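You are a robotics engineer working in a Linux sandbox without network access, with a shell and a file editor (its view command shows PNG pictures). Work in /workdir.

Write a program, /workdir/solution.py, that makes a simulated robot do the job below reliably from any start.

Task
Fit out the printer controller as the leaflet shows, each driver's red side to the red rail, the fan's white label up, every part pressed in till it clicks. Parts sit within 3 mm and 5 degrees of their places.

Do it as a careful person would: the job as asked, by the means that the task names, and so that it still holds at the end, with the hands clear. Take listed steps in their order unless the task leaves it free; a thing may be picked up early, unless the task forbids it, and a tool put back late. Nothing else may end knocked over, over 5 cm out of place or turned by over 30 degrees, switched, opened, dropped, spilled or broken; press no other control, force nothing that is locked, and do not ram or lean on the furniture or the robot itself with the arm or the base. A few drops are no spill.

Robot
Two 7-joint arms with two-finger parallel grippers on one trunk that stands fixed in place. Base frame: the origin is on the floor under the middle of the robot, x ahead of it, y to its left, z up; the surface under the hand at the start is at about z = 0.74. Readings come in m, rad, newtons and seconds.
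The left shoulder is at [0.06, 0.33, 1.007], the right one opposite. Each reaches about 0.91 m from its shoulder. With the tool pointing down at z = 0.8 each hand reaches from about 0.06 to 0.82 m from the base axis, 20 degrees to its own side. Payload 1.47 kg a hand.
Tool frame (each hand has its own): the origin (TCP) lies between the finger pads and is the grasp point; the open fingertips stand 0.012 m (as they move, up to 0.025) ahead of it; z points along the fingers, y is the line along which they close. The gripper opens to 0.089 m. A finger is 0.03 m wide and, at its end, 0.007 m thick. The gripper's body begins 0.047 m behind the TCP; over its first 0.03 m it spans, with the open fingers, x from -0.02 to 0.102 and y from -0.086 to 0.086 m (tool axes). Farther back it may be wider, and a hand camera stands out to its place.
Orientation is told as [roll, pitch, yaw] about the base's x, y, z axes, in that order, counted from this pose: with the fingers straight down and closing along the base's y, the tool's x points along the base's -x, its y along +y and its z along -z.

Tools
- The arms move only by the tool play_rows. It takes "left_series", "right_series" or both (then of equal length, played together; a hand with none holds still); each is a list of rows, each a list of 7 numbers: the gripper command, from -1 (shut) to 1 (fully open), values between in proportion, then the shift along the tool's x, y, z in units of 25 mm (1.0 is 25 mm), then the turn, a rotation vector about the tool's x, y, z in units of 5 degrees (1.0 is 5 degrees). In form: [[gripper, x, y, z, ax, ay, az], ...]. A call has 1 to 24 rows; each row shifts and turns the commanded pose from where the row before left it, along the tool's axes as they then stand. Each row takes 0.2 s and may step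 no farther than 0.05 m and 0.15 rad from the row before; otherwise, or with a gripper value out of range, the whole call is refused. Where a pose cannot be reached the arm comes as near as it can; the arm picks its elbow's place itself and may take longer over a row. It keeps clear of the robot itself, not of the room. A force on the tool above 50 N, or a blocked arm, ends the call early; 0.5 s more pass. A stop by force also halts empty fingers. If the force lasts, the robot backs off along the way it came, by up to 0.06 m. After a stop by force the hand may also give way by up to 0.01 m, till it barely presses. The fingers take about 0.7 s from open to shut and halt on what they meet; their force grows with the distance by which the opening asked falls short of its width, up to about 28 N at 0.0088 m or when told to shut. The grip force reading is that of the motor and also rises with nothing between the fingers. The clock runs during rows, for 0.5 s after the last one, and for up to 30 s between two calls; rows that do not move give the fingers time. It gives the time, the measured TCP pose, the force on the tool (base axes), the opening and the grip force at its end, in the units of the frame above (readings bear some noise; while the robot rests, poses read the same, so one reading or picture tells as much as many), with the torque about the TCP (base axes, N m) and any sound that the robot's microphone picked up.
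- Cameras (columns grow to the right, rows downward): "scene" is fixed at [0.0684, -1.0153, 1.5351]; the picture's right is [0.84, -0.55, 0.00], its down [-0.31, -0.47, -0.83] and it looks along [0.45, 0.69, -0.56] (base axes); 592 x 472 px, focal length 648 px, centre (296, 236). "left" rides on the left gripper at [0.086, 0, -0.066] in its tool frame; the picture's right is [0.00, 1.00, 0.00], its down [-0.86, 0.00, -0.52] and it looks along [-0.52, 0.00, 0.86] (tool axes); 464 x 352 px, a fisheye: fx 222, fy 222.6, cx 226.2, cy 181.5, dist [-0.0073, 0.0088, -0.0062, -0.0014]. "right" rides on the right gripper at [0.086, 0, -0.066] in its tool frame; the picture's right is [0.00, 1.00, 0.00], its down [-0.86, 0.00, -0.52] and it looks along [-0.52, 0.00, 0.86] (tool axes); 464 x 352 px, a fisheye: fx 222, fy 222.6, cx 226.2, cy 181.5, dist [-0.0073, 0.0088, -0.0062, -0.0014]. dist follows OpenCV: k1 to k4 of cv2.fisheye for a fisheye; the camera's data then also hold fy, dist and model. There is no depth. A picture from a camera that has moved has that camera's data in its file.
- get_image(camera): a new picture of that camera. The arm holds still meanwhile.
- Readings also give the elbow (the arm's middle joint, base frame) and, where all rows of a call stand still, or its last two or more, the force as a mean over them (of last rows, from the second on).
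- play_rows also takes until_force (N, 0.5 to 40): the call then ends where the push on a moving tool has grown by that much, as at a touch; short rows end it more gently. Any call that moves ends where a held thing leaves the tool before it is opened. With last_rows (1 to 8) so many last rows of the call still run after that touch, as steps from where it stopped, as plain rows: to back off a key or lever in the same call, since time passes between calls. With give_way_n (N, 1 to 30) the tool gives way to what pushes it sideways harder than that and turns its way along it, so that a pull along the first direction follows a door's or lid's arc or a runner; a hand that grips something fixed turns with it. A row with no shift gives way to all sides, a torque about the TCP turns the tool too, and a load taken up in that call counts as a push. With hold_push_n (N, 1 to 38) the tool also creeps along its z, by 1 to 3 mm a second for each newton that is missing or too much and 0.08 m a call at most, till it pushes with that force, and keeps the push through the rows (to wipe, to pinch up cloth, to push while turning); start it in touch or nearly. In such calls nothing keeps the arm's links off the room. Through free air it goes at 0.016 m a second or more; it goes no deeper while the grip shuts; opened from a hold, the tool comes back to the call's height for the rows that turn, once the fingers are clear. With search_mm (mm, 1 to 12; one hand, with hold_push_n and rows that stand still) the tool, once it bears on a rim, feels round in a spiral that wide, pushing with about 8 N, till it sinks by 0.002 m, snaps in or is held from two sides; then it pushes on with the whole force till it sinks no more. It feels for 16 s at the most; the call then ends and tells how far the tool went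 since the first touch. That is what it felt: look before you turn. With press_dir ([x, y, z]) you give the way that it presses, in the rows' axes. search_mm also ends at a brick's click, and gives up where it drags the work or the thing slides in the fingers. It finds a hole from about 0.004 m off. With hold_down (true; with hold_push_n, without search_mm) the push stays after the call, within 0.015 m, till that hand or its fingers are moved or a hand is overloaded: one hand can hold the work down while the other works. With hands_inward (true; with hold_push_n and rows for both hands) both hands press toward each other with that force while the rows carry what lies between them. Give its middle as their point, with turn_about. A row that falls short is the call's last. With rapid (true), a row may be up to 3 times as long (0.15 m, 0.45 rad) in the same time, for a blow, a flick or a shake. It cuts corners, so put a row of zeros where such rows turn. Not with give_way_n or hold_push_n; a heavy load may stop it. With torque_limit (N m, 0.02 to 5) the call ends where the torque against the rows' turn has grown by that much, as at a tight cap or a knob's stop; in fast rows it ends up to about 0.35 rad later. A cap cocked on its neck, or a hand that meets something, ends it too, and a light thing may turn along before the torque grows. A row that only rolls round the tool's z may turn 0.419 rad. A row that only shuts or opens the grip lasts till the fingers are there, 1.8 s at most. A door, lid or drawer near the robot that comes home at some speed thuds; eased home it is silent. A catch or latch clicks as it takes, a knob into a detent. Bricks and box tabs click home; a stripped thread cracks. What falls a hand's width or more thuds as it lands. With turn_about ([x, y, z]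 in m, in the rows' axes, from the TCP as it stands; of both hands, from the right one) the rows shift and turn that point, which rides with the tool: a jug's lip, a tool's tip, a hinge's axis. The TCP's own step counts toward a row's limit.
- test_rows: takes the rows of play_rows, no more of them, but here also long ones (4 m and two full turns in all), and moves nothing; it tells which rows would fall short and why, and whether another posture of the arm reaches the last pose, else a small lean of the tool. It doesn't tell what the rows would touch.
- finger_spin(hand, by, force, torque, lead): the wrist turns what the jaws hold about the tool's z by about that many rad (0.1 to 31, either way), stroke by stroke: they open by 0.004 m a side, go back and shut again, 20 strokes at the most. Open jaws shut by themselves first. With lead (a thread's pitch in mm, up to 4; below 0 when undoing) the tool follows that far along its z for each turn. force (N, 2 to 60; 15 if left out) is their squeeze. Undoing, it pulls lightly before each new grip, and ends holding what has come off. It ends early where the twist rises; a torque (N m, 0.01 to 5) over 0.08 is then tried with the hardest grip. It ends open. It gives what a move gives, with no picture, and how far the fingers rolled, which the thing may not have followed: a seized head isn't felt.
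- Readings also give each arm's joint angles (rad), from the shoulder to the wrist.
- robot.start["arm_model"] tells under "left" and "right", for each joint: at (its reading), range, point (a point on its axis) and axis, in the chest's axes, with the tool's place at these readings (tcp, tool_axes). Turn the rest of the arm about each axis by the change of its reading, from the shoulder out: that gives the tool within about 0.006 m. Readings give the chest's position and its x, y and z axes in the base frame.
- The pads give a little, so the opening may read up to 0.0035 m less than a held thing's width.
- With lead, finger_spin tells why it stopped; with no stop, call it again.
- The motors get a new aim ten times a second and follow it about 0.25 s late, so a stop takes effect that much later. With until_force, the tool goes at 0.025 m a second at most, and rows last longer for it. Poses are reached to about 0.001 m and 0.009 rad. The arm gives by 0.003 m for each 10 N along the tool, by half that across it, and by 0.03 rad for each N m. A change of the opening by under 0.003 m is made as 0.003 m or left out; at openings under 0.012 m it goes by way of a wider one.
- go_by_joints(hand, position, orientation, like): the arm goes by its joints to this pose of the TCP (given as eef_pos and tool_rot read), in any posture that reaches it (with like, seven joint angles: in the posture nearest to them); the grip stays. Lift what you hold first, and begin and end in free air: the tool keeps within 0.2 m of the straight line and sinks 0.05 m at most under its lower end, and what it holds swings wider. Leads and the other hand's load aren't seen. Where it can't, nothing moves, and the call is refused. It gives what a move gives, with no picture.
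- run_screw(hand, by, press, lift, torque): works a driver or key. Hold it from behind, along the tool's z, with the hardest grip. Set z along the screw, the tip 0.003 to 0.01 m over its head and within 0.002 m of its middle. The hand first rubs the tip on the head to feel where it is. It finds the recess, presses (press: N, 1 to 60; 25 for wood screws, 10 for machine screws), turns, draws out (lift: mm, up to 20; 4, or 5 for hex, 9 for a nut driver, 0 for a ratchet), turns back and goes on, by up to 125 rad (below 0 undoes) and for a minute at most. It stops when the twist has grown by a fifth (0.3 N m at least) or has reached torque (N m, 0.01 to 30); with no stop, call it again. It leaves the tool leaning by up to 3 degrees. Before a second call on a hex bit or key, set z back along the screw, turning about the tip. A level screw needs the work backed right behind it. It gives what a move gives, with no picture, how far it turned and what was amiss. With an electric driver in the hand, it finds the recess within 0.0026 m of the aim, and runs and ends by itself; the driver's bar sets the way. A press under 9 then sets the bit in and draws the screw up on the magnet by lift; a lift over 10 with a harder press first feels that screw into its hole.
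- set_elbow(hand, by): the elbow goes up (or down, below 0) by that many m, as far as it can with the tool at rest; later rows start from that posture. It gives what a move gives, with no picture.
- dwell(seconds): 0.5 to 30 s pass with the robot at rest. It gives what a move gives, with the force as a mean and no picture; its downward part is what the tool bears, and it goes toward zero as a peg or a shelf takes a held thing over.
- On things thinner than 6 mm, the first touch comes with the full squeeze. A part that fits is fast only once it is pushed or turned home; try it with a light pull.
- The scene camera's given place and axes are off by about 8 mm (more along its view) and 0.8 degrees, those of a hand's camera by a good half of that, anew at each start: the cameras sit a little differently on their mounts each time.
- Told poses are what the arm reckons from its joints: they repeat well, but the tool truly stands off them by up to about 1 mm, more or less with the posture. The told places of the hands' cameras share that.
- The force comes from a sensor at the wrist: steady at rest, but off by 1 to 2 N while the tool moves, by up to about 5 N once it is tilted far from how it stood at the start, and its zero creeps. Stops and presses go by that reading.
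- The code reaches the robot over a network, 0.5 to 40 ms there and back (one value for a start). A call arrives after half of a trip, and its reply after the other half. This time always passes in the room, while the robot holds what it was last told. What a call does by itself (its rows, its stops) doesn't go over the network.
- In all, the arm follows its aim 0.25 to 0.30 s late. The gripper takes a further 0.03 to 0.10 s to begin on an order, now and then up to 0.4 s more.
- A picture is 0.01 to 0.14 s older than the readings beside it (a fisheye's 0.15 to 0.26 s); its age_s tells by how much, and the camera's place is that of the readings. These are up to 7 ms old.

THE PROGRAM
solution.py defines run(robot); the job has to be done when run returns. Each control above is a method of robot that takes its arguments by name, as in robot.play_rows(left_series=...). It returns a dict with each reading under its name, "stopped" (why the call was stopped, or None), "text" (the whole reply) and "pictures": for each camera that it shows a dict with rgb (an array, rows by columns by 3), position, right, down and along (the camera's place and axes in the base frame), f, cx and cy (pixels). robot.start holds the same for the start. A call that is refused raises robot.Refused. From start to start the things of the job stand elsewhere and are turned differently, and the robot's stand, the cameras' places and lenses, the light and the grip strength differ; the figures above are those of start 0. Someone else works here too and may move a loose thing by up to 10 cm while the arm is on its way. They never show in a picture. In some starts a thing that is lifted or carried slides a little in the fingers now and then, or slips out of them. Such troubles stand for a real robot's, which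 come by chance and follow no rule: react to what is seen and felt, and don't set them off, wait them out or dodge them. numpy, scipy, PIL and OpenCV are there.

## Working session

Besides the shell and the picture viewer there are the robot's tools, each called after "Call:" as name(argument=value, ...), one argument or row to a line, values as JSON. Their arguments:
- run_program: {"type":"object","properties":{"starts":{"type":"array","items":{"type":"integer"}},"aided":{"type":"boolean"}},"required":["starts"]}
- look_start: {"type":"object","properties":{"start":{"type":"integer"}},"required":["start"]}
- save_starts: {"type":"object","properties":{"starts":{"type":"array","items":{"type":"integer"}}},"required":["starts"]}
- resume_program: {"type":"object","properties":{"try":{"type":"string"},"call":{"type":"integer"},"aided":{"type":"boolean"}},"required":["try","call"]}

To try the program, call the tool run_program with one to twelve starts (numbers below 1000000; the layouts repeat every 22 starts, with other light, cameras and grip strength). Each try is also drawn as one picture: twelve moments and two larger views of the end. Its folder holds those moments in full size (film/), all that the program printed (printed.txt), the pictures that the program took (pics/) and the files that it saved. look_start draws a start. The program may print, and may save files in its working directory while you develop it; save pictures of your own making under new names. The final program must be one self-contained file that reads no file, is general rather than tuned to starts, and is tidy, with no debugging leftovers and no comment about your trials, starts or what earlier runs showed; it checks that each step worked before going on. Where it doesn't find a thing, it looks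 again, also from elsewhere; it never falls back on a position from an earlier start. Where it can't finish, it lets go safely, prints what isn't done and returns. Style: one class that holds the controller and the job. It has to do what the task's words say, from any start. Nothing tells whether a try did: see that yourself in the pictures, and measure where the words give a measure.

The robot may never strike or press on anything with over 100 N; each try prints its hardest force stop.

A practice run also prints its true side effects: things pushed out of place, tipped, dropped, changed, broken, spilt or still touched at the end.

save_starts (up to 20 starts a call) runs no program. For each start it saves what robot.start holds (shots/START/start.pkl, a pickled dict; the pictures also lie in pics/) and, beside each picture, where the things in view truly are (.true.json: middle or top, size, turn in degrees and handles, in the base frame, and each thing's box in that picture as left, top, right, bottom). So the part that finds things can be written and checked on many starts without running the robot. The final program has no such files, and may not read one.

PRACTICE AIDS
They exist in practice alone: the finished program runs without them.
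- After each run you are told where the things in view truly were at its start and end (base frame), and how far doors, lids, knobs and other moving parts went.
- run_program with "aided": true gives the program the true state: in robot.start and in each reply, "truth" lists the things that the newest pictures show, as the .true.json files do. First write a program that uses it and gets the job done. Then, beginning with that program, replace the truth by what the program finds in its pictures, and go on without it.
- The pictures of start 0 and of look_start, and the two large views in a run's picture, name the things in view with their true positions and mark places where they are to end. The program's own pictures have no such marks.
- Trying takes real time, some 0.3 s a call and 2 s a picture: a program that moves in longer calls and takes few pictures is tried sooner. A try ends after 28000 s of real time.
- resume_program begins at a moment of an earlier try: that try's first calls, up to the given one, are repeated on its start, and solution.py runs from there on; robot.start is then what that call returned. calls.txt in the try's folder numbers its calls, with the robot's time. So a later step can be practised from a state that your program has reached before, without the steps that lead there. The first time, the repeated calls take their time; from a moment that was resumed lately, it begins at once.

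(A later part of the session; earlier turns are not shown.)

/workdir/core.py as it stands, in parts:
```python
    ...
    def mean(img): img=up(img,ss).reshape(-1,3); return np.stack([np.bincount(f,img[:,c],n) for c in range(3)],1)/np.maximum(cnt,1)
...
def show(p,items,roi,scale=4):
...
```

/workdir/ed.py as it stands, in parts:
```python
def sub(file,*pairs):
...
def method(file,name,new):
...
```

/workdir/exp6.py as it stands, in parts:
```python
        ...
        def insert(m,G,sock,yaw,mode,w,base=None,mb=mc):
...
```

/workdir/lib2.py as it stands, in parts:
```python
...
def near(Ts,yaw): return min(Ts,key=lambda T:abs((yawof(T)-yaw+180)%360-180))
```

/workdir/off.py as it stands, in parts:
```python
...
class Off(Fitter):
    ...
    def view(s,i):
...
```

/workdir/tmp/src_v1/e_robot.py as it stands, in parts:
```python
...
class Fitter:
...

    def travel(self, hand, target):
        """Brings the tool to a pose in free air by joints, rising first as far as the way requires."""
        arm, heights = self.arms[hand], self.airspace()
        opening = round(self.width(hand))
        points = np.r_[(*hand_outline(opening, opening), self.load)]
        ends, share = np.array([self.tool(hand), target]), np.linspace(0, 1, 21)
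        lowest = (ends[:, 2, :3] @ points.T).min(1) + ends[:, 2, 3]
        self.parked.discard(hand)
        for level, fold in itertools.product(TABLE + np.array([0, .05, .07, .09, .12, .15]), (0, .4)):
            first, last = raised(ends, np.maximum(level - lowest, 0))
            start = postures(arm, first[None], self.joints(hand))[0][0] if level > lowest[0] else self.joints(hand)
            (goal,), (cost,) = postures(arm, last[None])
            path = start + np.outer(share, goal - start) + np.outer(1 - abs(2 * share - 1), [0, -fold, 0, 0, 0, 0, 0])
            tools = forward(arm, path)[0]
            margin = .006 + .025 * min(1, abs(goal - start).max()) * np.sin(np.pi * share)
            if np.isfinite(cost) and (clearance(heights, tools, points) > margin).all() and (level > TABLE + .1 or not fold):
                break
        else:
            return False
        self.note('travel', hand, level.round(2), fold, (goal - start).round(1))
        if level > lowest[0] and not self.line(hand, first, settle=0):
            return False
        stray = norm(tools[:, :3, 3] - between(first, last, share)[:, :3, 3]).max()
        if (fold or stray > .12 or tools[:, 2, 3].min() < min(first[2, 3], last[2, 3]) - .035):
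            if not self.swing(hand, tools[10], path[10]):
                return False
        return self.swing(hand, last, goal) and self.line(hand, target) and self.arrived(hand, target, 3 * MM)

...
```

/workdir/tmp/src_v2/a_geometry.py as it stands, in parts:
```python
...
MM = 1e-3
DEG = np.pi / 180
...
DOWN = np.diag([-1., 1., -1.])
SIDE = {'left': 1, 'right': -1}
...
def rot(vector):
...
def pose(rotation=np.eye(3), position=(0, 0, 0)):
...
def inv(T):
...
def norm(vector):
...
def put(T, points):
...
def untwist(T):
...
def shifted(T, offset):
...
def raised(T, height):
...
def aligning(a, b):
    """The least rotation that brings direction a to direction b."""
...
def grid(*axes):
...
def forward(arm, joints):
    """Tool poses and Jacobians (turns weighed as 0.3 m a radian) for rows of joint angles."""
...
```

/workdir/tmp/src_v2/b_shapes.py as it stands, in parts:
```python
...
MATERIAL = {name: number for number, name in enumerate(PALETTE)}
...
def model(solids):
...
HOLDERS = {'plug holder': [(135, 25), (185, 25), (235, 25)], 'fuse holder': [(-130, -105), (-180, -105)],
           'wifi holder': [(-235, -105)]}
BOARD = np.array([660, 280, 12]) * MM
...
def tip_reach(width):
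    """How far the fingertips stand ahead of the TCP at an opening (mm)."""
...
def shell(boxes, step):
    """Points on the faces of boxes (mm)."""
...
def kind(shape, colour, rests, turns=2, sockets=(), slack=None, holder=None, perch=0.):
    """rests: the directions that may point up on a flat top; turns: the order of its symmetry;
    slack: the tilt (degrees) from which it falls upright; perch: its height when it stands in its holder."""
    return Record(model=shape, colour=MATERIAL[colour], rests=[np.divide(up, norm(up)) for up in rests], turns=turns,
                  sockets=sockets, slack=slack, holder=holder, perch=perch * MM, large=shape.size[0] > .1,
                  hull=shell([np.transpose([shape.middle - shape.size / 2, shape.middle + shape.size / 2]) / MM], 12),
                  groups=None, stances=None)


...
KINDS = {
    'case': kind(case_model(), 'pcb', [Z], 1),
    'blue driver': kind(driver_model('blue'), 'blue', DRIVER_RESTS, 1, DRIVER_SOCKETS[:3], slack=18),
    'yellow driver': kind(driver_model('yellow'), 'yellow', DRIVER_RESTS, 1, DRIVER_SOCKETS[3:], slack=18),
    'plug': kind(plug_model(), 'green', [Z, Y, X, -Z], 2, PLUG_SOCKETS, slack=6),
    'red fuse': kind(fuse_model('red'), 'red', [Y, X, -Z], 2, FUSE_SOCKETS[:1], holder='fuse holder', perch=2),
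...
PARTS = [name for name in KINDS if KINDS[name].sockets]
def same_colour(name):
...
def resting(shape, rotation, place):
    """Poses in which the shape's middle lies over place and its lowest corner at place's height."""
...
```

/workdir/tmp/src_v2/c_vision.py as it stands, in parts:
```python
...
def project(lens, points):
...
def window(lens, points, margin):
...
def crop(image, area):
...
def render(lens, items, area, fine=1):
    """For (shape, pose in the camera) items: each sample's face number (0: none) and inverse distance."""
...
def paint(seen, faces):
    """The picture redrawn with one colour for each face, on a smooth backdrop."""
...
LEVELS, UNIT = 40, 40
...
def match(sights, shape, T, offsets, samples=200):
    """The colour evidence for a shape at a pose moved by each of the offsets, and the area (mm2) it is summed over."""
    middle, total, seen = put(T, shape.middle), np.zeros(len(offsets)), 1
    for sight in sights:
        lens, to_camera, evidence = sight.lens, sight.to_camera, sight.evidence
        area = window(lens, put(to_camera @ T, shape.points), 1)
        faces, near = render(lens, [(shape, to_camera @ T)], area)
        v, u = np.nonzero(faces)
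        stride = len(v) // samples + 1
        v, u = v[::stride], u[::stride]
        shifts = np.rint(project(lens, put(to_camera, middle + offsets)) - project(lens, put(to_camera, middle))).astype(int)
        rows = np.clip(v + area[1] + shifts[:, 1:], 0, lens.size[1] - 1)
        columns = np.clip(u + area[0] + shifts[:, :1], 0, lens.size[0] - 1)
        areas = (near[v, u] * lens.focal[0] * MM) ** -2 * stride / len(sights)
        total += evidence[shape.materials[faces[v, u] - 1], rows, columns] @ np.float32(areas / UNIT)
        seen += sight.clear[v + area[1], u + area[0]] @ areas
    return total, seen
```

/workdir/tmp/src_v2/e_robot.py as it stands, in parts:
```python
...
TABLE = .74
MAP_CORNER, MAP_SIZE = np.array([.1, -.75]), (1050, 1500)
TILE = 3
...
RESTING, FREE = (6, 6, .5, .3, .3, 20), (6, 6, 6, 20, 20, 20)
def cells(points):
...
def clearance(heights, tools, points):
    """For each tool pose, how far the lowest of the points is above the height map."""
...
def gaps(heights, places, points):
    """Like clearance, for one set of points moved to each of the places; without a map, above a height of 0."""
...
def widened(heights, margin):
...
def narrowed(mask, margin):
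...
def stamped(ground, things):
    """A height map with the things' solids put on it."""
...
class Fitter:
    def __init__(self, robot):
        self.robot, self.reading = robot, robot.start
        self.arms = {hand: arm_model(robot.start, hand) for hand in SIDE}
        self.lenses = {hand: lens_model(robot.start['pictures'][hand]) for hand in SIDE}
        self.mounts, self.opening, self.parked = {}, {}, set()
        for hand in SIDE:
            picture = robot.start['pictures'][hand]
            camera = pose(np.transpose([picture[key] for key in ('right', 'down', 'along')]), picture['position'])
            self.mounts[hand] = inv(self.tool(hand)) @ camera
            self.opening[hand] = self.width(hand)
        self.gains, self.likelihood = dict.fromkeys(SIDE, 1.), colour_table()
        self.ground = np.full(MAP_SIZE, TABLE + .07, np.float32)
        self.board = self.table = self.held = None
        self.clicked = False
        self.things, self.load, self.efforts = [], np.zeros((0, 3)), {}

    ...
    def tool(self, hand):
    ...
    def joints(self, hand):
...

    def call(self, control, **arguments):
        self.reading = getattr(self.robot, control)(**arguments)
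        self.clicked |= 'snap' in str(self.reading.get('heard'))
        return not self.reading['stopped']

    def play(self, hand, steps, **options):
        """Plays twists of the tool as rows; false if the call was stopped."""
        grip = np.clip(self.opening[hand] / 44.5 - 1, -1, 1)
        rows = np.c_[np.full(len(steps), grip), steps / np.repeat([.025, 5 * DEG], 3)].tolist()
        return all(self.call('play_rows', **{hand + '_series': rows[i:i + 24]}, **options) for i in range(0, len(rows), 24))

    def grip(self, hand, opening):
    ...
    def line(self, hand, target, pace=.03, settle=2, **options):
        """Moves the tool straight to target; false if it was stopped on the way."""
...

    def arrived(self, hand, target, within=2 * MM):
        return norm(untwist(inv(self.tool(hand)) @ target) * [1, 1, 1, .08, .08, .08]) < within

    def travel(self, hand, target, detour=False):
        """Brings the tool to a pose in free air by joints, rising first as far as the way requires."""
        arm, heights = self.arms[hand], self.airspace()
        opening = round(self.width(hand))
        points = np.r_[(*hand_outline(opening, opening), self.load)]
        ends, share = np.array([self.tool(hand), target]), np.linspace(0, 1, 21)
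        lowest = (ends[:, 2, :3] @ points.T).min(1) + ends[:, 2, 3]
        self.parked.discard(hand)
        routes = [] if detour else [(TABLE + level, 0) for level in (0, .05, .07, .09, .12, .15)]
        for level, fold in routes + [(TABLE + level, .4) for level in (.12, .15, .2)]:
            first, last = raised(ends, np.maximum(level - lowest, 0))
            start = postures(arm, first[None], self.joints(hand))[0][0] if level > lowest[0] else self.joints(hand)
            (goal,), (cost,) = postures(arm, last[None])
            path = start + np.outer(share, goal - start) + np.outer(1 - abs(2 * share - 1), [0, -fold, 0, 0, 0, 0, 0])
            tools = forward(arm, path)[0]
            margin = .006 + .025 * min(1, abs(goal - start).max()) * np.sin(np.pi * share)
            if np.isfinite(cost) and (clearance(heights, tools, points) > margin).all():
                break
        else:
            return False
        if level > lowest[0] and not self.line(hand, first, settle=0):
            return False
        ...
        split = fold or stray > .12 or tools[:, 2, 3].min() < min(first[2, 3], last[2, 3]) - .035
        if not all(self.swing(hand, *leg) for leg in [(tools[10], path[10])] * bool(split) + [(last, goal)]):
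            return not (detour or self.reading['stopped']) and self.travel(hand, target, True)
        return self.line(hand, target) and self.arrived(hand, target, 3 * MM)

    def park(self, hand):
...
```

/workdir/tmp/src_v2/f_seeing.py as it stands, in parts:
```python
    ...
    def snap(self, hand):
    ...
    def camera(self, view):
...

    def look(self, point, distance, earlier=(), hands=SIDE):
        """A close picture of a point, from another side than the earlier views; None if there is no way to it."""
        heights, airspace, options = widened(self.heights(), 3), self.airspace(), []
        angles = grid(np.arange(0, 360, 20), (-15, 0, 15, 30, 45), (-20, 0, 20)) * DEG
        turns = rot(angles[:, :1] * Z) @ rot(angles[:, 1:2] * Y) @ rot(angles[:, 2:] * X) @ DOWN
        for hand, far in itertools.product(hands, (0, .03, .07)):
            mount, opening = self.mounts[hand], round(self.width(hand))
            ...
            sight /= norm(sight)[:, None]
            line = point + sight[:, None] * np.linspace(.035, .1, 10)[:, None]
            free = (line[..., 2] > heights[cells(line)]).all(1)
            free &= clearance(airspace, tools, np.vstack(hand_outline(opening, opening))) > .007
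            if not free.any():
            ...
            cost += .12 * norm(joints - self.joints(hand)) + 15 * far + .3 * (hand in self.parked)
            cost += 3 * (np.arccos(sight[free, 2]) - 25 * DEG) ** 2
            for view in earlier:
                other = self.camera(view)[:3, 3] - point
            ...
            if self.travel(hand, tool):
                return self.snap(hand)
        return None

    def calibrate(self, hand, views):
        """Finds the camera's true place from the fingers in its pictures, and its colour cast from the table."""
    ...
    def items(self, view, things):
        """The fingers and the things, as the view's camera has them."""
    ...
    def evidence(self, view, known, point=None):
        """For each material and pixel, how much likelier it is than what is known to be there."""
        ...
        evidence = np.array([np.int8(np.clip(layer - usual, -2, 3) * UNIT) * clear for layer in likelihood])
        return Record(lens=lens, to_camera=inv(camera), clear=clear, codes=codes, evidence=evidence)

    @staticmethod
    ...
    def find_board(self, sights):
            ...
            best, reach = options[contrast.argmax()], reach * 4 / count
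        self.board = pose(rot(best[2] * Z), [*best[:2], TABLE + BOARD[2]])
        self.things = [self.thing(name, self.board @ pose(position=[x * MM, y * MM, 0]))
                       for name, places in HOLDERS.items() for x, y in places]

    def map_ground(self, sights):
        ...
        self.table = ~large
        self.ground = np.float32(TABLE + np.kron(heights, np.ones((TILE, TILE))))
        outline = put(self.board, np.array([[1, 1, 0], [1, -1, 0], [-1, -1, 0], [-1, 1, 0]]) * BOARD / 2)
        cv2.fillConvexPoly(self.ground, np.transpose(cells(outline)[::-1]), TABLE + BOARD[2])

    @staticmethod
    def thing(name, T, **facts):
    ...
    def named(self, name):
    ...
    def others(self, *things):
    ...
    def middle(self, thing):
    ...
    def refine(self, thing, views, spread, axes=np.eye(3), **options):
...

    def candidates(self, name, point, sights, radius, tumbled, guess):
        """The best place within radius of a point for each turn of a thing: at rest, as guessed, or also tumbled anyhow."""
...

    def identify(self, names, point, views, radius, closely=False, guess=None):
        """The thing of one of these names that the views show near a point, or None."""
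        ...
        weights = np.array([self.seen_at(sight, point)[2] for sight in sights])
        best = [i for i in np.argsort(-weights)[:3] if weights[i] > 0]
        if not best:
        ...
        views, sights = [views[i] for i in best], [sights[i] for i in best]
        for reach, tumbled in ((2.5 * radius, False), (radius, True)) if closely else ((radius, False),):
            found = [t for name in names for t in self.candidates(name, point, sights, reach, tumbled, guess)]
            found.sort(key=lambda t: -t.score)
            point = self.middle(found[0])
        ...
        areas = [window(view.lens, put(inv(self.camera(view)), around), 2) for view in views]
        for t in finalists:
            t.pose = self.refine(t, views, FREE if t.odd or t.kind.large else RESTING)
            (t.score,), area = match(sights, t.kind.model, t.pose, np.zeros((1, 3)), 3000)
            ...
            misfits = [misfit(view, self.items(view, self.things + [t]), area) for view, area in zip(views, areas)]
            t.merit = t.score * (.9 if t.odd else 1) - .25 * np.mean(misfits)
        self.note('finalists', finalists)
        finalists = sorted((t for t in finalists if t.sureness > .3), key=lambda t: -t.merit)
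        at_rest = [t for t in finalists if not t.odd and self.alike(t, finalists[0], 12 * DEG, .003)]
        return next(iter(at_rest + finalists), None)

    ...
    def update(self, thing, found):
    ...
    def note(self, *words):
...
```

```bash
cd /workdir; cat ed.py build.sh rep.py off.py tg.py show.py; cat mock.py
```

```text
def sub(file,*pairs):
    p='/workdir/src/'+file; s=open(p).read()
    for a,b in zip(pairs[::2],pairs[1::2]):
        assert s.count(a)==1,(file,s.count(a),a); s=s.replace(a,b)
    open(p,'w').write(s)
def method(file,name,new):
    import re
    p='/workdir/src/'+file; s=open(p).read()
    m=re.search(r'^    def %s\(.*?(?=^\n    (def |@|# ---)|^\n\n|\Z)'%name,s,re.S|re.M); assert m,name
    open(p,'w').write(s[:m.start()]+new.lstrip('\n')+s[m.end():])
#!/bin/bash
# build.sh [dev]
cat src/[a-z]_*.py > solution.py; [ "$1" = dev ] && cat src/dev_tail.py >> solution.py; python -m py_compile solution.py && wc -l solution.py
# rep.py NNN : one line per try plus its anomalies
import sys,glob,re
for d in sorted(glob.glob('/workdir/runs/%s_*'%sys.argv[1] if sys.argv[1]!='m' else '/workdir/tmp/mock_*')):
    T=open(d+'/log.txt').read()+open(d+'/printed.txt').read(); L=T.splitlines(); n=int(d.split('start')[1])
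    c=lambda w:len(re.findall(w,T))
    print(d.split('/')[-1],'L%d'%(n%22),'fitted',c('FITTED'),*['%s:%d'%(k,c(w)) for k,w in dict(grips='gripped',drop='DROPPED',aside='SET ASIDE',lost='TRACK LOST',notfound='NOT FOUND',none=' NONE',over='OVERVIEW',refused='REFUSED',tfail='TRAVEL FAILED',stop='STOP',noclick='press 38.*\\] $|press 38[^C\n]*\n',case='case shift',err='Traceback').items() if c(w)],'|',L[-1][:70],'|',L[-2][:60] if 'Not' in L[-2] else '')
import pickle,time,glob,sys,os
SRC=sorted(f[:-3] for f in os.listdir('/workdir/src') if f[1]=='_')
def load_src(names=None): return ''.join(open('/workdir/src/%s.py'%n).read() for n in (names.split() if names else SRC))
open('/tmp/prog_%d.py'%os.getpid(),'w').write(load_src()); exec(compile(load_src(),'/tmp/prog_%d.py'%os.getpid(),'exec'))
np.set_printoptions(suppress=True,linewidth=190,precision=2)
def logfile(n): return sorted(glob.glob('/workdir/runs/*_start%d/log.pkl'%n))[0]
class Off(Fitter):
    def __init__(s,n):
        s.D=D=pickle.load(open(logfile(n) if isinstance(n,int) else n,'rb')); super().__init__(Record(start=D['start'])); s.L=D['log']; s.P=sorted(glob.glob(os.path.dirname(logfile(n) if isinstance(n,int) else n)+'/pics/*.png'),key=lambda p:int(os.path.basename(p).split('_')[0]))[3:]
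    def view(s,i):
        l=dict(s.L[i]); l['rgb']=l['rgb'] if 'rgb' in l else cv2.imread(s.P[i])[...,::-1]; return Record(hand=l['hand'],lens=s.lenses[l['hand']],image=l['rgb']*np.float32(s.gains[l['hand']]/255),tool=l['tool'],fingers=finger_model(l['width']))
    def overview(s,shift=0): s.V=[s.view(i) for i in range(8)]; return s.V
    def truth(s,ids=range(8)): return list({(t['name'],tuple(t['centre'])):t for i in ids for t in s.L[i]['truth']}.values())
    def note(s,*a): print(*a)
    def draw(s,v,things,area=None,scale=1):
        area=np.r_[0,0,v.lens.size] if area is None else area
        faces,_=render(v.lens,s.items(v,things)[1:],area,2); im=cv2.resize(np.ascontiguousarray(crop(v.image,area)[...,::-1]),None,fx=scale,fy=scale,interpolation=cv2.INTER_CUBIC); im=(255*np.clip(im,0,1)**.8).astype(np.uint8)
        f=cv2.medianBlur(cv2.resize(faces.astype(np.float32),im.shape[1::-1],interpolation=cv2.INTER_NEAREST),3); e=cv2.morphologyEx(f,cv2.MORPH_GRADIENT,np.ones((2,2)))>0; im[e]=im[e]//2+np.array([127,0,127],np.uint8); return im
def tile(ims,c,out):
    h=max(i.shape[0] for i in ims); w=max(i.shape[1] for i in ims); ims=[np.pad(i,((0,h-i.shape[0]),(0,w-i.shape[1]),(0,0))) for i in ims]
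    while len(ims)%c: ims.append(ims[0]*0)
    cv2.imwrite(out,np.vstack([np.hstack(ims[i:i+c]) for i in range(0,len(ims),c)]))
def restore(f,e):
    """set f.things from an event record; returns the subject"""
    f.mounts,f.gains,f.board,f.ground,f.table=f.D['state']; f.things=[]; sub=None; f.held=None
    for name,T,odd,ins,seat,held,me in e[3]:
        t=f.thing(name,T,odd=odd,inspected=ins,seat=seat and Record(base=seat[0],pose=seat[1])); f.things.append(t)
        if me: sub=t
        if held: f.held=t
    return sub
def seat_of(f,name):
    n=sum(bool(t.seat) for t in f.named(name)); base,h=('lid',LID_TOP) if name=='fan' else ('case',CASE_RIM if name=='lid' else .5)
    return Record(base=base,pose=pose(position=np.array([*KINDS[name].sockets[n],h])*MM))
from off import *
import collections
def misfit(view, items, area):
    seen = crop(view.image, area)
    drawn = paint(seen, render(view.lens, items, area, 2)[0]+1)
    return np.log1p((norm(band(seen, .8) - band(drawn, .95)) / .015) ** 2).sum()
def gain(f,t,v):
    area=window(v.lens,put(inv(f.camera(v))@t.pose,t.kind.model.points),2)
    if min(area[2:]-area[:2])<6: return None
    others=f.items(v,[o for o in f.others(t)]); own=f.items(v,[t])[1:]
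    faces=render(v.lens,own+others,area)[0]; m=(faces>0)&(faces<=len(t.kind.model.planes))
    if m.sum()<30: return None
    a,b=misfit(v,others,area),misfit(v,own+others,area)
    return (a-b)/m.sum(),(a-b)/np.sqrt(m.sum()),(a-b)/a
R=collections.defaultdict(list)
for n in sys.argv[1:]:
    f=Off('runs/016_start%s/log.pkl'%n); tr=[]
    for e in f.D['ev']:
        if e[0] not in('track','track lost','inspect','confirm'): continue
        t=restore(f,e)
        if t is None or t.kind.large: continue
        i=e[2]-1; v=f.view(i); c=[k for k in f.L[i]['truth'] if 'size' in k and t.name.split()[-1].replace('module','wifi') in k['name']]
        if not c and 'holder' not in t.name: continue
        err=min([norm(k['centre']-f.middle(t)) for k in c],default=0)
        g=gain(f,t,v)
        if g is None: continue
        incase=norm(f.middle(t)-f.named('case')[0].pose[:3,3])<.09
        key=t.name.split()[-1]+('-case' if incase else '')
        R[key,'true' if err<.003 else 'wrong' if err>.012 else 'near'].append(g)
        if err<.003 and len(R[key,'shift'])<len(R[key,'true']):
            t.pose=shifted(t.pose,rot(np.random.rand()*7*Z)@X*.028); g=gain(f,t,v)
            if g: R[key,'shift'].append(g)
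for k in sorted(R):
    a=np.array(R[k])
    if len(a): print(k,len(a),*[np.percentile(a[:,j],[0,5,50,95,100]) for j in (0,2)])
from off import *
# show.py logfile out idx... : crops round the thing nearest the picture centre with the recorded poses drawn
f=Off(sys.argv[1]+'/log.pkl'); f.mounts,f.gains,f.board,f.ground,f.table=f.D['state']
ims=[]
for a in sys.argv[2:]:
    i,name=a.split(':'); i=int(i); v=f.view(i)
    c=[k for k in f.L[i]['truth'] if 'size' in k and name in k['name']]; cam=inv(f.camera(v))
    k=min(c,key=lambda k:norm(project(v.lens,put(cam,k['centre']))-[226,170])); p=project(v.lens,put(cam,k['centre'])).astype(int)
    r=int(os.environ.get('R',40)); p=np.clip(p,r,v.lens.size-r); area=np.r_[p-r,p+r]
    im=f.draw(v,[],area,320//(2*r)); cv2.putText(im,a,(2,12),0,.45,(255,255,255)); ims.append(im)
tile(ims,4,'tmp/show.png')
# kinematic mock robot: mock.py LAYOUT[:dropchance[:seed]] ...  (needs ./build.sh dev) -> tmp/mock_startN/log.txt
import sys,os,json,glob,contextlib
exec(compile(open('/workdir/solution.py').read(),'/workdir/solution.py','exec'))
NAMES={'controller case':['case'],'driver module':['blue driver']*3+['yellow driver']*2,'terminal plug':['plug']*3,'flat fuse':['red fuse','blue fuse'],'wifi module':['wifi module'],'controller lid':['lid'],'lid fan':['fan']}
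def layout(n):
    tr={}
    for p in [p for m in (n,n+22) for p in glob.glob('/workdir/shots/%d/pics/*.true.json'%m)]:
        d=json.load(open(p))
        for k in (d if isinstance(d,list) else d['things']):
            if 'size' in k: tr[k['name'],tuple(k['centre'])]=k
    for p in glob.glob('/workdir/runs/*_start*/log.pkl'):
        if int(p.split('start')[1].split('/')[0])%22==n and int(p.split('/')[3][:3])>=12 and len(tr)<15:
            for l in pickle.load(open(p,'rb'))['log'][:8]:
                for k in l['truth'] or []:
                    if 'size' in k and not any(a==k['name'] and norm(np.subtract(b,k['centre']))<.004 for a,b in tr): tr[k['name'],tuple(k['centre'])]=k
    return list(tr.values())
class Mock:
    class Refused(Exception): pass
    def __init__(s,n,drop,seed):
        s.rng=np.random.default_rng(seed); s.drop=drop; s.r=dict(pickle.load(open('/workdir/runs/014_start137/log.pkl','rb'))['start']); s.start=dict(s.r)
        f=s.f=Fitter(s); s.T={h:f.tool(h) for h in SIDE}; s.held=None; s.things=[]; left={k:list(v) for k,v in NAMES.items()}; L=layout(n)
        b=[k for k in L if 'board' in k['name']][0]; f.board=pose(rot(b['yaw']*DEG*Z),[*b['centre'][:2],.752])
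        for k in L:
            if left.get(k['name']):
                name=left[k['name']].pop(0); R=rot(k['yaw']*DEG*Z); R=rot(-k['tilt']*DEG*Y)@R if name=='case' else R@rot(s.rng.choice([-1,1])*k['tilt']*DEG*X)
                s.things.append(f.thing(name,pose(R,k['centre']-R@KINDS[name].model.middle),true=k['name'],on=None))
        print('missing',sum(left.values(),[]))
        s.fixed=[(KINDS[a].model,f.board@pose(position=[x*MM,y*MM,0])) for a,P in HOLDERS.items() for x,y in P]
        s.fixed+=[(model([box('wood',span(660),span(280),(-12,0))]),f.board),(model([box('white',span(420),(168,360),(-12,253),[((0,-2.1,1),(0,168,-12))])]),f.board)]
    def reply(s,**k):
        for h in SIDE:
            s.r[h+'_eef_pos']=s.T[h][:3,3].tolist(); s.r[h+'_tool_rot']=Rotation.from_matrix(s.T[h][:3,:3]@DOWN).as_euler('xyz').tolist()
        if s.held: s.held[0].pose=s.T[s.held[1]]@s.held[2]
        for t in s.things*2:
            if t.on and not(s.held and s.held[0] is t): t.pose=t.on[0].pose@t.on[1]
        return {**s.r,'stopped':None,'heard':None,**k}
    def fall(s,far):
        t=s.held[0]; s.held=None; k=t.kind; m=s.f.middle(t)
        if t.on or k.holder and not far and tilt(t.pose)<.2 and s.f.on_board(m): return
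        up=max([u*q for u in k.rests for q in ([1,1,1],[-1,-1,1])],key=lambda u:t.pose[2,:3]@u); R=aligning(t.pose[:3,:3]@up,Z)@t.pose[:3,:3]
        if far and not k.large: m=m+np.r_[s.rng.normal(0,.015,2),0]; R=rot(s.rng.uniform(0,6)*Z)@aligning(k.rests[1],Z)
        g=np.zeros(MAP_SIZE,np.float32)+TABLE; z=max(TABLE+.012*s.f.on_board(m),stamped(g,[o for o in s.things if o is not t])[cells(m)])
        t.pose=resting(k.model,R,np.r_[m[:2],z])
    def go_by_joints(s,hand,position,orientation,like):
        far=norm(s.T[hand][:3,3]-position)>.1; s.T[hand]=pose(Rotation.from_euler('xyz',orientation).as_matrix()@DOWN,position); s.r[hand+'_joint angles']=like; r=s.reply()
        if s.held and far and s.rng.random()<s.drop: s.fall(True); s.r[hand+'_width']=0; return s.reply(stopped='the held thing left the tool')
        return r
    def play_rows(s,hold_push_n=0,**k):
        h='left' if 'left_series' in k else 'right'; rows=np.array(k[h+'_series']); w=(rows[0,0]+1)*44.5
        assert norm(rows[:,1:4]).max()<=2 and norm(rows[:,4:]).max()*5*DEG<=.15
        for r in rows: s.T[h]=s.T[h]@twist(r[1:]*np.repeat([.025,5*DEG],3))
        s.r[h+'_joint angles']=postures(s.f.arms[h],s.T[h][None],np.array(s.r[h+'_joint angles']))[0][0].tolist(); s.reply()
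        if w>1:
            if s.held and s.held[1]==h: s.fall(False)
        elif not s.held:
            for t in s.things:
                if norm(s.f.middle(t)-s.T[h][:3,3])>.11 or s.r[h+'_width']==0: continue
                p=put(inv(s.T[h])@t.pose,shell([np.transpose(c[[0,7]])/MM for c in t.kind.model.corners],1.5))/MM
                p=p[(abs(p[:,0])<15)&(p[:,2]<24.6)&(abs(p[:,1])<s.r[h+'_width']*500)]
                if len(p): w=np.ptp(p[:,1]); s.held=(t,h,inv(s.T[h])@t.pose); t.on=None; break
        else: w=s.r[h+'_width']/MM
        s.r[h+'_width']=w*MM
        if hold_push_n>20 and s.held:
            t=s.held[0]; b=[o for o in s.things if o.name==('lid' if t.name=='fan' else 'case')][0]; t.pose=raised(t.pose,.002); t.on=(b,inv(b.pose)@t.pose); s.held=(t,h,inv(s.T[h])@t.pose); return s.reply(heard='snap')
        return s.reply()
    def get_image(s,camera):
        lens=s.f.lenses[camera]; C=inv(s.T[camera]@s.f.mounts[camera]); it=[(finger_model(s.r[camera+'_width']/MM),inv(s.f.mounts[camera]))]+[(m,C@T) for m,T in s.fixed+[(t.kind.model,t.pose) for t in s.things]]
        col=np.vstack([[PALETTE['table']]]+[np.array(list(PALETTE.values()))[m.materials]*(.8+.2*(m.planes[:,:3]@(inv(C)@T)[:3,:3].T@[.2,.3,.93]))[:,None] for m,T in it])
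        im=blur(halve(np.float32(col)[render(lens,it,np.r_[0,0,lens.size],2)[0]]),.6); im=np.uint8(np.clip(im+s.rng.normal(0,.006,im.shape),0,1)*255)
        return s.reply(pictures={camera:dict(rgb=im)},truth=[dict(name=t.true,centre=s.f.middle(t),size=0,tilt=round(tilt(t.pose)/DEG),yaw=0) for t in s.things])
for a in sys.argv[1:]:
    n,drop,seed=(list(map(float,a.split(':')))+[0,0])[:3]; d='/workdir/tmp/mock_start%d'%(n+22*seed); os.makedirs(d,exist_ok=True); os.chdir(d)
    with open('printed.txt','w') as o,contextlib.redirect_stdout(o): run(Mock(int(n),drop,int(seed)))
```

```bash
cd /workdir; grep -h -B1 " drag " runs/016_*/log.txt runs/014_*/printed.txt | cut -c1-150 | head -40; grep -h "lower" runs/016_start147/log.txt | cut -c1-120 | head -12
```

```text
[52/11]   lower [ 0.2 -0.5 -0.2] [ 0.3  0.2 -0.2] F [0.  0.2 0.1]  w12.8
[54/11]   drag [-0.4  0.3 -1.5] [ 0.2 -0.3 -0.2] F [ 1.3  0.  -4.6]  w2.8
[56/11]   drag [-1.8 -1.3 -0.8] [-0.1  0.2 -0.1] F [-2.5  0.2 -3.8]  w2.8
--
[53/11]   lower [-0.5  0.5 -0.1] [-0.2  0.4 -0.2] F [-0.2  0.1 -0.2]  w13.2
[55/11]   drag [ 0.9 -0.2 -1.4] [-0.  -0.3  0.2] F [ 0.6  0.3 -4.5]  w2.7
[57/11]   drag [-10.6  -3.8  -0.2] [ 0.1  1.3 -0.6] F [-12.1  -0.4   0. ]  w2.7
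--
[76/14]   lower [-0.5  0.2  0.2] [-0.2 -0.2 -0. ] F [-0.8 -0.1  0.2]  w12.8
[78/14]   drag [ 0.1  0.4 -2. ] [-0.  -0.2 -0.2] F [ 1.6  1.1 -3.7]  w2.7
[79/14]   drag [-7.9 -3.6 -2.1] [-0.5  1.2 -0.6] F [-12.3  -4.9  -0.4]  w3.2
--
[52/11]   lower [ 0.6 -0.4 -0. ] [-0.1 -0.1  0.2] F [-0.3  0.  -0.1]  w13.2
[54/11]   drag [-0.1  0.7 -1.7] [ 0.2 -0.3 -0.1] F [ 1.6  0.1 -4.1]  w2.8
[56/11]   drag [-12.6  -4.4  -1.2] [-0.4  1.2 -0.9] F [-13.6  -2.6  -1.1]  w3.2
--
[59/13]   lower [ 0.1  0.2 -0.1] [ 0.4  0.2 -0.1] F [-0.1  0.1  0.3]  w12.7
[61/13]   drag [ 2.1  0.3 -0. ] [ 0.2 -0.3  0.6] F [4.2 0.9 0.1]  w3.1
[62/13]   drag [-1.4  0.6 -1.2] [0.2 0.1 0.1] F [ 2.7  2.1 -0.2]  w2.9
--
[58/13]   lower [-0.2 -0.1  0.5] [-0.1  0.1 -0. ] F [-0.1 -0.4  0.8]  w12.5
[60/13]   drag [ 0.1  0.1 -1.7] [ 0.2 -0.1  0. ] F [ 0.2 -0.9 -3.6]  w2.9
[62/13]   drag [-6.6 -2.  -0.1] [ 0.3  1.  -0.1] F [-12.7   1.9   1.3]  w3.1
--
[53/11]   lower [0.4 0.5 1.6] [-0.1 -0.5 -0.3] F [0.4 0.  2.6]  w12.4
[55/11]   drag [-0.1 -2.4 -2.6] [-0.  -0.2 -0.4] F [ 1.6 -3.2 -3.1]  w2.7
[56/11]   drag [ 0.3  2.2 -0.3] [ 0.1  0.4 -0.1] F [ 0.3 -1.4 -5. ]  w2.7
--
[296/41]    STOP play_rows stopped in row 24 (left hand): the held thing left the tool; the commanded pose is now the measured one
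[296/41]   drag [36.6 -7.6  1. ] [-0.  -0.1  0.1] F [0.3 0.  0.3] stop w0.0
--
[313/44]   lower [-0.5 -0.3  0.2] [ 0.2 -0.3  0.1] F [ 0.4  0.  -0.3]  w12.8
[315/44]   drag [4.8 1.6 2.9] [-0.4 -0.6  0.4] F [5.6 0.7 1.5]  w3.2
[316/44]   drag [0.3 1.  1.7] [ 0.3 -0.2  0.3] F [6.2 3.  3.3]  w2.7
--
[49/11]   lower [-0.7  0.3 -0.2] [-0.1 -0.1  0.3] F [-0.4  0.1 -0.5]  w13.2
[51/11]   drag [-0.6  0.6 -2.3] [-0.4 -0.1  0.4] F [ 0.8  0.5 -4.5]  w2.8
[52/11]   drag [ 1.  -1.3  0.4] [ 0.4  0.3 -0.3] F [-2.1  0.3 -4.8]  w2.8
--
[49/11]   lower [0.3 0.6 0.1] [-0.   0.   0.1] F [ 0.2 -0.2  0.4]  w13.2
[58/13]   lower [ 0.1 -0.5 -0.2] [ 0.2 -0.   0. ] F [ 0.1 -0.3  0. ]  w30.0
[66/13]   lower [0.1 0.6 0.8] [-0.1 -0.1 -0.2] F [ 0.3 -0.4  0.6] stop w20.8
[82/15]   lower [0.5 0.5 0.3] [-0.  -0.  -0.4] F [-1.2 -1.6 -0.1]  w30.4
[90/15]   lower [0.2 0.2 0.6] [-0.   0.1  0. ] F [ 0.3 -0.1  0.2] stop w14.0
[103/17]   lower [ 0.4  0.  -0. ] [-0.  -0.2  0. ] F [0.2 0.1 0. ]  w30.0
[112/18]   lower [-0.4  0.2  6.3] [-0.2  0.1 -0. ] F [ 0.3 -0.3  0. ] stop w14.0
[138/22]   lower [-0.1  0.2 -0.4] [-0.2  0.2  0.4] F [ 0.3 -0.6 -0.1]  w26.0
[146/22]   lower [ 0.3 -0.2 -0.1] [ 0.4  0.1 -0.1] F [ 0.1 -0.5  0.2] stop w17.2
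[159/24]   lower [ 0.1 -0.6  0.3] [-0.1  0.4 -0.4] F [-0.1  0.  -0.1]  w26.0
[168/24]   lower [ 0.5 -0.2  0.1] [ 0.1 -0.4  0. ] F [0.5 0.1 0. ] stop w17.2
[188/27]   lower [ 0.1 -0.   0.5] [ 0.1 -0.  -0.1] F [-0.1 -0.3 -0.2]  w30.0
[197/28]   lower [-0.   0.4  5.6] [-0.1  0.1  0.1] F [ 0.9  0.1 -0.1] stop w14.0
```

```bash
cd /workdir; . ./env.sh; cat > tmp/e1.py <<'EOF'
import sys; sys.path.insert(0,'/workdir')
from ed import *
# ---- shapes
sub('b_shapes.py',
"""    return Record(model=shape, colour=MATERIAL[colour], rests=[np.divide(up, norm(up)) for up in rests], turns=turns,
                  sockets=sockets, slack=slack, holder=holder, perch=perch * MM, large=shape.size[0] > .1,
""","""    large = shape.size[0] > .1
    return Record(model=shape, colour=MATERIAL[colour], rests=[np.divide(up, norm(up)) for up in rests], turns=turns,
                  sockets=sockets, slack=slack, holder=holder, perch=perch * MM, large=large,
                  skin=shell(shape.corners[:, [0, 7]].transpose(0, 2, 1) / MM, max(3, shape.size[0] / MM / 12)),
""")
# ---- vision
sub('c_vision.py',
'''def misfit(view, items, area):
    """How much of the detail in an area of the picture the items leave unexplained."""
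    seen = crop(view.image, area)
    drawn = paint(seen, render(view.lens, items, area, 2)[0])
''','''def misfit(view, items, area, plain=False):
    """How much of the detail in an area of the picture the items leave unexplained, on a smooth or a plain backdrop."""
    seen = crop(view.image, area)
    drawn = paint(seen, render(view.lens, items, area, 2)[0] + plain)
''',
'''        shifts = np.rint(project(lens, put(to_camera, middle + offsets)) - project(lens, put(to_camera, middle))).astype(int)
''','''        here, there = put(to_camera, middle), put(to_camera, middle + offsets)
        shifts = np.rint(project(lens, there) - project(lens, here)).astype(int)
''',
'''        total += evidence[shape.materials[faces[v, u] - 1], rows, columns] @ np.float32(areas / UNIT)
        seen += sight.clear[v + area[1], u + area[0]] @ areas
''','''        in_front = 1 / near[v, u] + np.float32(norm(there) - norm(here))[:, None] < sight.depth[rows, columns]
        total += (evidence[shape.materials[faces[v, u] - 1], rows, columns] * in_front) @ np.float32(areas / UNIT)
        seen += (crop(sight.clear, area)[v, u] & (crop(sight.depth, area)[v, u] * near[v, u] > 1)) @ areas
''')
open('/workdir/src/d_grasps.py','a').write('''

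def pinch_groups(kind, T):
    """The ways to pinch a thing that lies anyhow, with the pads on whatever stands out, grouped like grasps."""
    reach = round(norm(kind.model.size) / MM / 12) * 2
    tips, groups = grid(np.arange(-4, 5) * (reach + 15) / 4, np.linspace(-2, 2, 11) * reach), []
    for yaw, pitch in grid(np.arange(0, 360, 15), np.arange(-45, 46, 15)) * DEG:
        turn = T[:3, :3].T @ rot(yaw * Z) @ rot(pitch * Y) @ DOWN
        x, y, z = ((kind.skin - kind.model.middle) @ turn / MM).T
        inside = (abs(x - tips[:, :1]) < 14) & (z < tips[:, 1:] - 2.2)
        high, low, share = np.where(inside, y, -99).max(1), np.where(inside, y, 99).min(1), inside.mean(1)
        widths = np.round((high - low) / 2) * 2
        for width, aside in itertools.product(np.unique(widths[(share > .1) & (widths < 70)]), (0, -2.5, 2.5, -5, 5)):
            chosen = (widths == width) & (share > .1)
            places = np.c_[tips[:, 0], (high + low) / 2 + aside, tips[:, 1] - tip_reach(width)][chosen] * MM
            groups.append(Record(turn=turn, width=width, opening=max(width + 4.5 + 2 * abs(aside), 12.5),
                                 places=kind.model.middle + places @ turn.T, cost=.6 / share[chosen] + width / 10 + abs(aside) / 4))
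    return groups
''')
# ---- robot
sub('e_robot.py',
"""        self.board = self.table = self.held = None
        self.clicked = False
""","""        self.floor = np.full(MAP_SIZE, TABLE, np.float32)
        self.board = self.table = self.held = None
        self.clicked, self.unsettled = False, True
""")
method('e_robot.py','call','''
    def call(self, control, **arguments):
        """True if the call ran to its end, false if it was stopped, None if it was refused."""
        try:
            self.reading = getattr(self.robot, control)(**arguments)
        except self.robot.Refused as refusal:
            self.note('refused', refusal)
            return None
        self.clicked |= 'snap' in str(self.reading.get('heard'))
        return not self.reading['stopped']
''')
method('e_robot.py','swing','''
    def swing(self, hand, target, joints, splits=3):
        """Goes to a pose by the joints; a way that is refused is gone in halves."""
        angles = Rotation.from_matrix(target[:3, :3] @ DOWN).as_euler('xyz')
        done = self.call('go_by_joints', hand=hand, position=target[:3, 3].tolist(), orientation=angles.tolist(), like=joints.tolist())
        if done is None and splits:
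            halfway = (self.joints(hand) + joints) / 2
            legs = (forward(self.arms[hand], halfway[None])[0][0], halfway), (target, joints)
            return all(self.swing(hand, *leg, splits - 1) for leg in legs)
        return bool(done)
''')
sub('e_robot.py',
"def travel(self, hand, target, detour=False):","def travel(self, hand, target):",
"""        routes = [] if detour else [(TABLE + level, 0) for level in (0, .05, .07, .09, .12, .15)]
        for level, fold in routes + [(TABLE + level, .4) for level in (.12, .15, .2)]:
""","""        for level, fold in np.c_[TABLE + np.array([0, .05, .07, .09, .12, .15, .12, .15, .2]), [0] * 6 + [.4] * 3]:
""",
"""        if not all(self.swing(hand, *leg) for leg in [(tools[10], path[10])] * bool(split) + [(last, goal)]):
            return not (detour or self.reading['stopped']) and self.travel(hand, target, True)
        return self.line(hand, target) and self.arrived(hand, target, 3 * MM)
""","""        legs = [(tools[10], path[10])] * bool(split) + [(last, goal)]
        return all(self.swing(hand, *leg) for leg in legs) and self.line(hand, target) and self.arrived(hand, target)
""",
"""    def arrived(self, hand, target, within=2 * MM):
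        return norm(untwist(inv(self.tool(hand)) @ target) * [1, 1, 1, .08, .08, .08]) < within
""","""    def arrived(self, hand, target):
        return norm(untwist(inv(self.tool(hand)) @ target) * [1, 1, 1, .08, .08, .08]) < 3 * MM
""")
# ---- seeing
sub('f_seeing.py',
'''    def look(self, point, distance, earlier=(), hands=SIDE):
        """A close picture of a point, from another side than the earlier views; None if there is no way to it."""
        heights, airspace, options = widened(self.heights(), 3), self.airspace(), []
''','''    def look(self, point, distance, earlier=(), thing=None):
        """Close pictures of a point or a thing there: the earlier ones and, if there is a way, one from another side."""
        heights, airspace, options = widened(self.heights(thing), 3), self.airspace(), []
''',
"itertools.product(hands, (0, .03, .07))","itertools.product(SIDE, (0, .03, .07))",
"""            line = point + sight[:, None] * np.linspace(.035, .1, 10)[:, None]
            free = (line[..., 2] > heights[cells(line)]).all(1)
            free &= clearance(""","""            line = point + sight[:, None] * np.arange(.008, .1, .004)[:, None]
            hidden = line[..., 2] < heights[cells(line)]
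            free = ~hidden[:, 7:].any(1)
            free &= clearance(""",
"""            cost += 3 * (np.arccos(sight[free, 2]) - 25 * DEG) ** 2
""","""            cost += 3 * (np.arccos(sight[free, 2]) - 25 * DEG) ** 2 + .5 * hidden[free].sum(1)
""",
"""                return self.snap(hand)
        return None

    def calibrate""","""                return [*earlier, self.snap(hand)]
        return [*earlier]

    def calibrate""",
"""        return Record(lens=lens, to_camera=inv(camera), clear=clear, codes=codes, evidence=evidence)
""","""        return Record(lens=lens, to_camera=inv(camera), clear=clear, codes=codes, evidence=evidence, depth=1 / (near + .01) + .004)
""",
"""        self.board = pose(rot(best[2] * Z), [*best[:2], TABLE + BOARD[2]])
        self.things = [self.thing(name, self.board @ pose(position=[x * MM, y * MM, 0]))
                       for name, places in HOLDERS.items() for x, y in places]
""","""        return pose(rot(best[2] * Z), [*best[:2], TABLE + BOARD[2]])

    def map_board(self, board):
        \"\"\"Notes the board and its holders. If it has moved, the loose parts are forgotten.\"\"\"
        corners = np.array([[1, 1, 0], [1, -1, 0], [-1, -1, 0], [-1, 1, 0]]) * BOARD / 2
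        moved = self.board is None or norm(put(board, corners) - put(self.board, corners)).max() > .005
        self.things = [t for t in self.things if t.seat or t.name == 'case' or t.name in PARTS and not moved]
        self.things += [self.thing(name, board @ pose(position=[x * MM, y * MM, 0])) for name in HOLDERS for x, y in HOLDERS[name]]
        self.board, self.floor[:] = board, TABLE
        cv2.fillConvexPoly(self.floor, np.transpose(cells(put(board, corners))[::-1]), TABLE + BOARD[2])
""",
"""        self.ground = np.float32(TABLE + np.kron(heights, np.ones((TILE, TILE))))
        outline = put(self.board, np.array([[1, 1, 0], [1, -1, 0], [-1, -1, 0], [-1, 1, 0]]) * BOARD / 2)
        cv2.fillConvexPoly(self.ground, np.transpose(cells(outline)[::-1]), TABLE + BOARD[2])
""","""        self.ground = np.maximum(self.floor, np.float32(TABLE + np.kron(heights, np.ones((TILE, TILE)))))
""")
method('f_seeing.py','candidates','''
    def best_fit(self, thing, view, starts, spread, axes=np.eye(3)):
        """Refines a thing's pose from several starts and keeps what explains the view best; in doubt, the first."""
        area, fits = window(view.lens, put(inv(self.camera(view)) @ starts[0], thing.kind.hull), 10), []
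        for thing.pose in starts:
            thing.pose = self.refine(thing, [view], spread, axes)
            rest = len(starts) > 1 and misfit(view, self.items(view, self.others(thing) + [thing]), area, True)
            fits.append((rest * (1.03 if fits else 1), thing.pose))
        return min(fits, key=lambda fit: fit[0])[1]

    def clarity(self, thing, view):
        """The share of the detail round a thing's place in a view that the thing explains."""
        area = window(view.lens, put(inv(self.camera(view)) @ thing.pose, thing.kind.model.points), 2)
        if min(area[2:] - area[:2]) < 6:
            return 0.
        without, along = (misfit(view, self.items(view, self.others(thing) + extra), area, True) for extra in ([], [thing]))
        return 1 - along / without

    def candidates(self, name, point, sights, radius, tumbled, guess, floors):
        """The best place within radius of a point for each turn of a thing: at rest, as guessed, or also tumbled anyhow.
        It lies as low as one of two height maps allows, or between the two."""
        kind, steps, spot = KINDS[name], np.linspace(-radius, radius, 13), point * [1, 1, 0]
        yaws = [np.arange(0, 360 / kind.turns ** abs(up[2]), 5 if kind.large else 12) * DEG for up in kind.rests]
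        turns = [(turn, False) for up, yaw in zip(kind.rests, yaws) for turn in rot(np.outer(yaw, Z)) @ aligning(up, Z)]
        if tumbled and name == 'lid':
            turns += [(turn @ rot(angle * DEG * axis), False) for turn, _ in turns[::2] for axis in (X, Y) for angle in (-24, -12, 12, 24)]
        elif tumbled and not kind.large:
            turns += [(turn, True) for turn in Rotation.random(1600 // kind.turns, random_state=0).as_matrix()]
        nudges, options = grid(*[np.linspace(-.003, .003, 7)] * 2, [0]), []
        for turn, odd in turns:
            T, offsets = resting(kind.model, turn, spot), grid(*[steps[2:-2] if odd else steps] * 2, [0])
            skin = put(T, kind.skin) - spot
            high, low = (-gaps(heights, spot + offsets, skin[np.argsort(skin[:, 2])[:len(skin) // 2:2]]) for heights in floors)
            levels = np.linspace(low, np.maximum(high, low + .006 * odd), 3 if odd else 1 + (abs(high - low).max() > MM))
            options.append((raised(T, low.mean()), np.vstack(offsets + (levels - low.mean())[..., None] * Z), odd))
        for holder in self.named(kind.holder):
            if norm(holder.pose[:2, 3] - point[:2]) < radius + .01:
                headlong = resting(kind.model, holder.pose[:3, :3] @ DOWN, holder.pose[:3, 3] + .008 * Z)
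                options += [(raised(holder.pose, kind.perch), nudges, False), (headlong, nudges, False)]
        if guess and guess.name == name:
            options.append((guess.pose, nudges, guess.odd))
        for T, offsets, odd in options:
            scores = match(sights, kind.model, T, offsets)[0]
            yield self.thing(name, shifted(T, offsets[scores.argmax()]), score=scores.max(), odd=odd)
''')
sub('f_seeing.py',
"best = [i for i in np.argsort(-weights)[:3] if weights[i] > 0]","best = [i for i in np.argsort(-weights)[:3 + closely] if weights[i] > 0]",
"""        for reach, tumbled in ((2.5 * radius, False), (radius, True)) if closely else ((radius, False),):
            found = [t for name in names for t in self.candidates(name, point, sights, reach, tumbled, guess)]
""","""        floor = stamped(self.floor, [t for t in self.things if t.seat or t.kind.large or t.name in HOLDERS])
        floors = floor, narrowed(floor, 18 if KINDS[names[0]].large else 3)
        for reach, tumbled in ((2.5 * radius, False), (radius, True)) if closely else ((radius, False),):
            found = [t for name in names for t in self.candidates(name, point, sights, reach, tumbled, guess, floors)]
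""",
"""        for t in finalists:
            t.pose = self.refine(t, views, FREE""","""        inner, outer = narrowed(floor, 1), widened(floor, 3)
        for t in finalists:
            t.pose = self.refine(t, views, FREE""",
"""            t.merit = t.score * (.9 if t.odd else 1) - .25 * np.mean(misfits)
        self.note('finalists', finalists)
        finalists = sorted((t for t in finalists if t.sureness > .3), key=lambda t: -t.merit)
""","""            skin = put(t.pose, t.kind.skin)
            sunk, afloat = np.mean(skin[:, 2] < inner[cells(skin)] - .002), (skin[:, 2] - outer[cells(skin)]).min() > .003
            t.merit = t.score * (1 - .1 * t.odd - sunk - .1 * afloat) - .25 * np.mean(misfits)
            t.clarity = max(self.clarity(t, view) for view in views) if closely and not t.kind.large else .15
        self.note('finalists', finalists)
        finalists = sorted((t for t in finalists if t.clarity > (.08 if t.sureness > .3 else .2)), key=lambda t: -t.merit)
""")
method('f_seeing.py','inspect','''
    def in_case(self, thing):
        return any(t is not thing and (abs(put(inv(t.pose), self.middle(thing))[:2]) < t.kind.model.size[:2] / 2).all()
                   for t in self.named('case'))

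    def inspect(self, thing):
        """Takes close pictures of a thing from two sides, in doubt from four, and notes what they show.
        Forgets the thing if it isn't there."""
        point, views = self.middle(thing), []
        distance, radius = (.21, .02) if thing.kind.large else (.135, .009)
        for _ in range(2):
            views = self.look(point, distance, self.look(point, distance, views, thing), thing)
            self.things = self.others(thing)
            found = self.identify(same_colour(thing.name), point, views, radius, True, thing)
            self.things.append(thing)
            self.note('inspect', thing, found)
            if found:
                self.update(thing, found)
                point = self.middle(thing)
            if bool(found) == (not thing.odd) and not self.in_case(thing) or found and self.sound(thing):
                break
        if not found:
            self.things, self.unsettled = self.others(thing), True
        return found is not None
''')
EOF
echo
```

```text
(no output)
```

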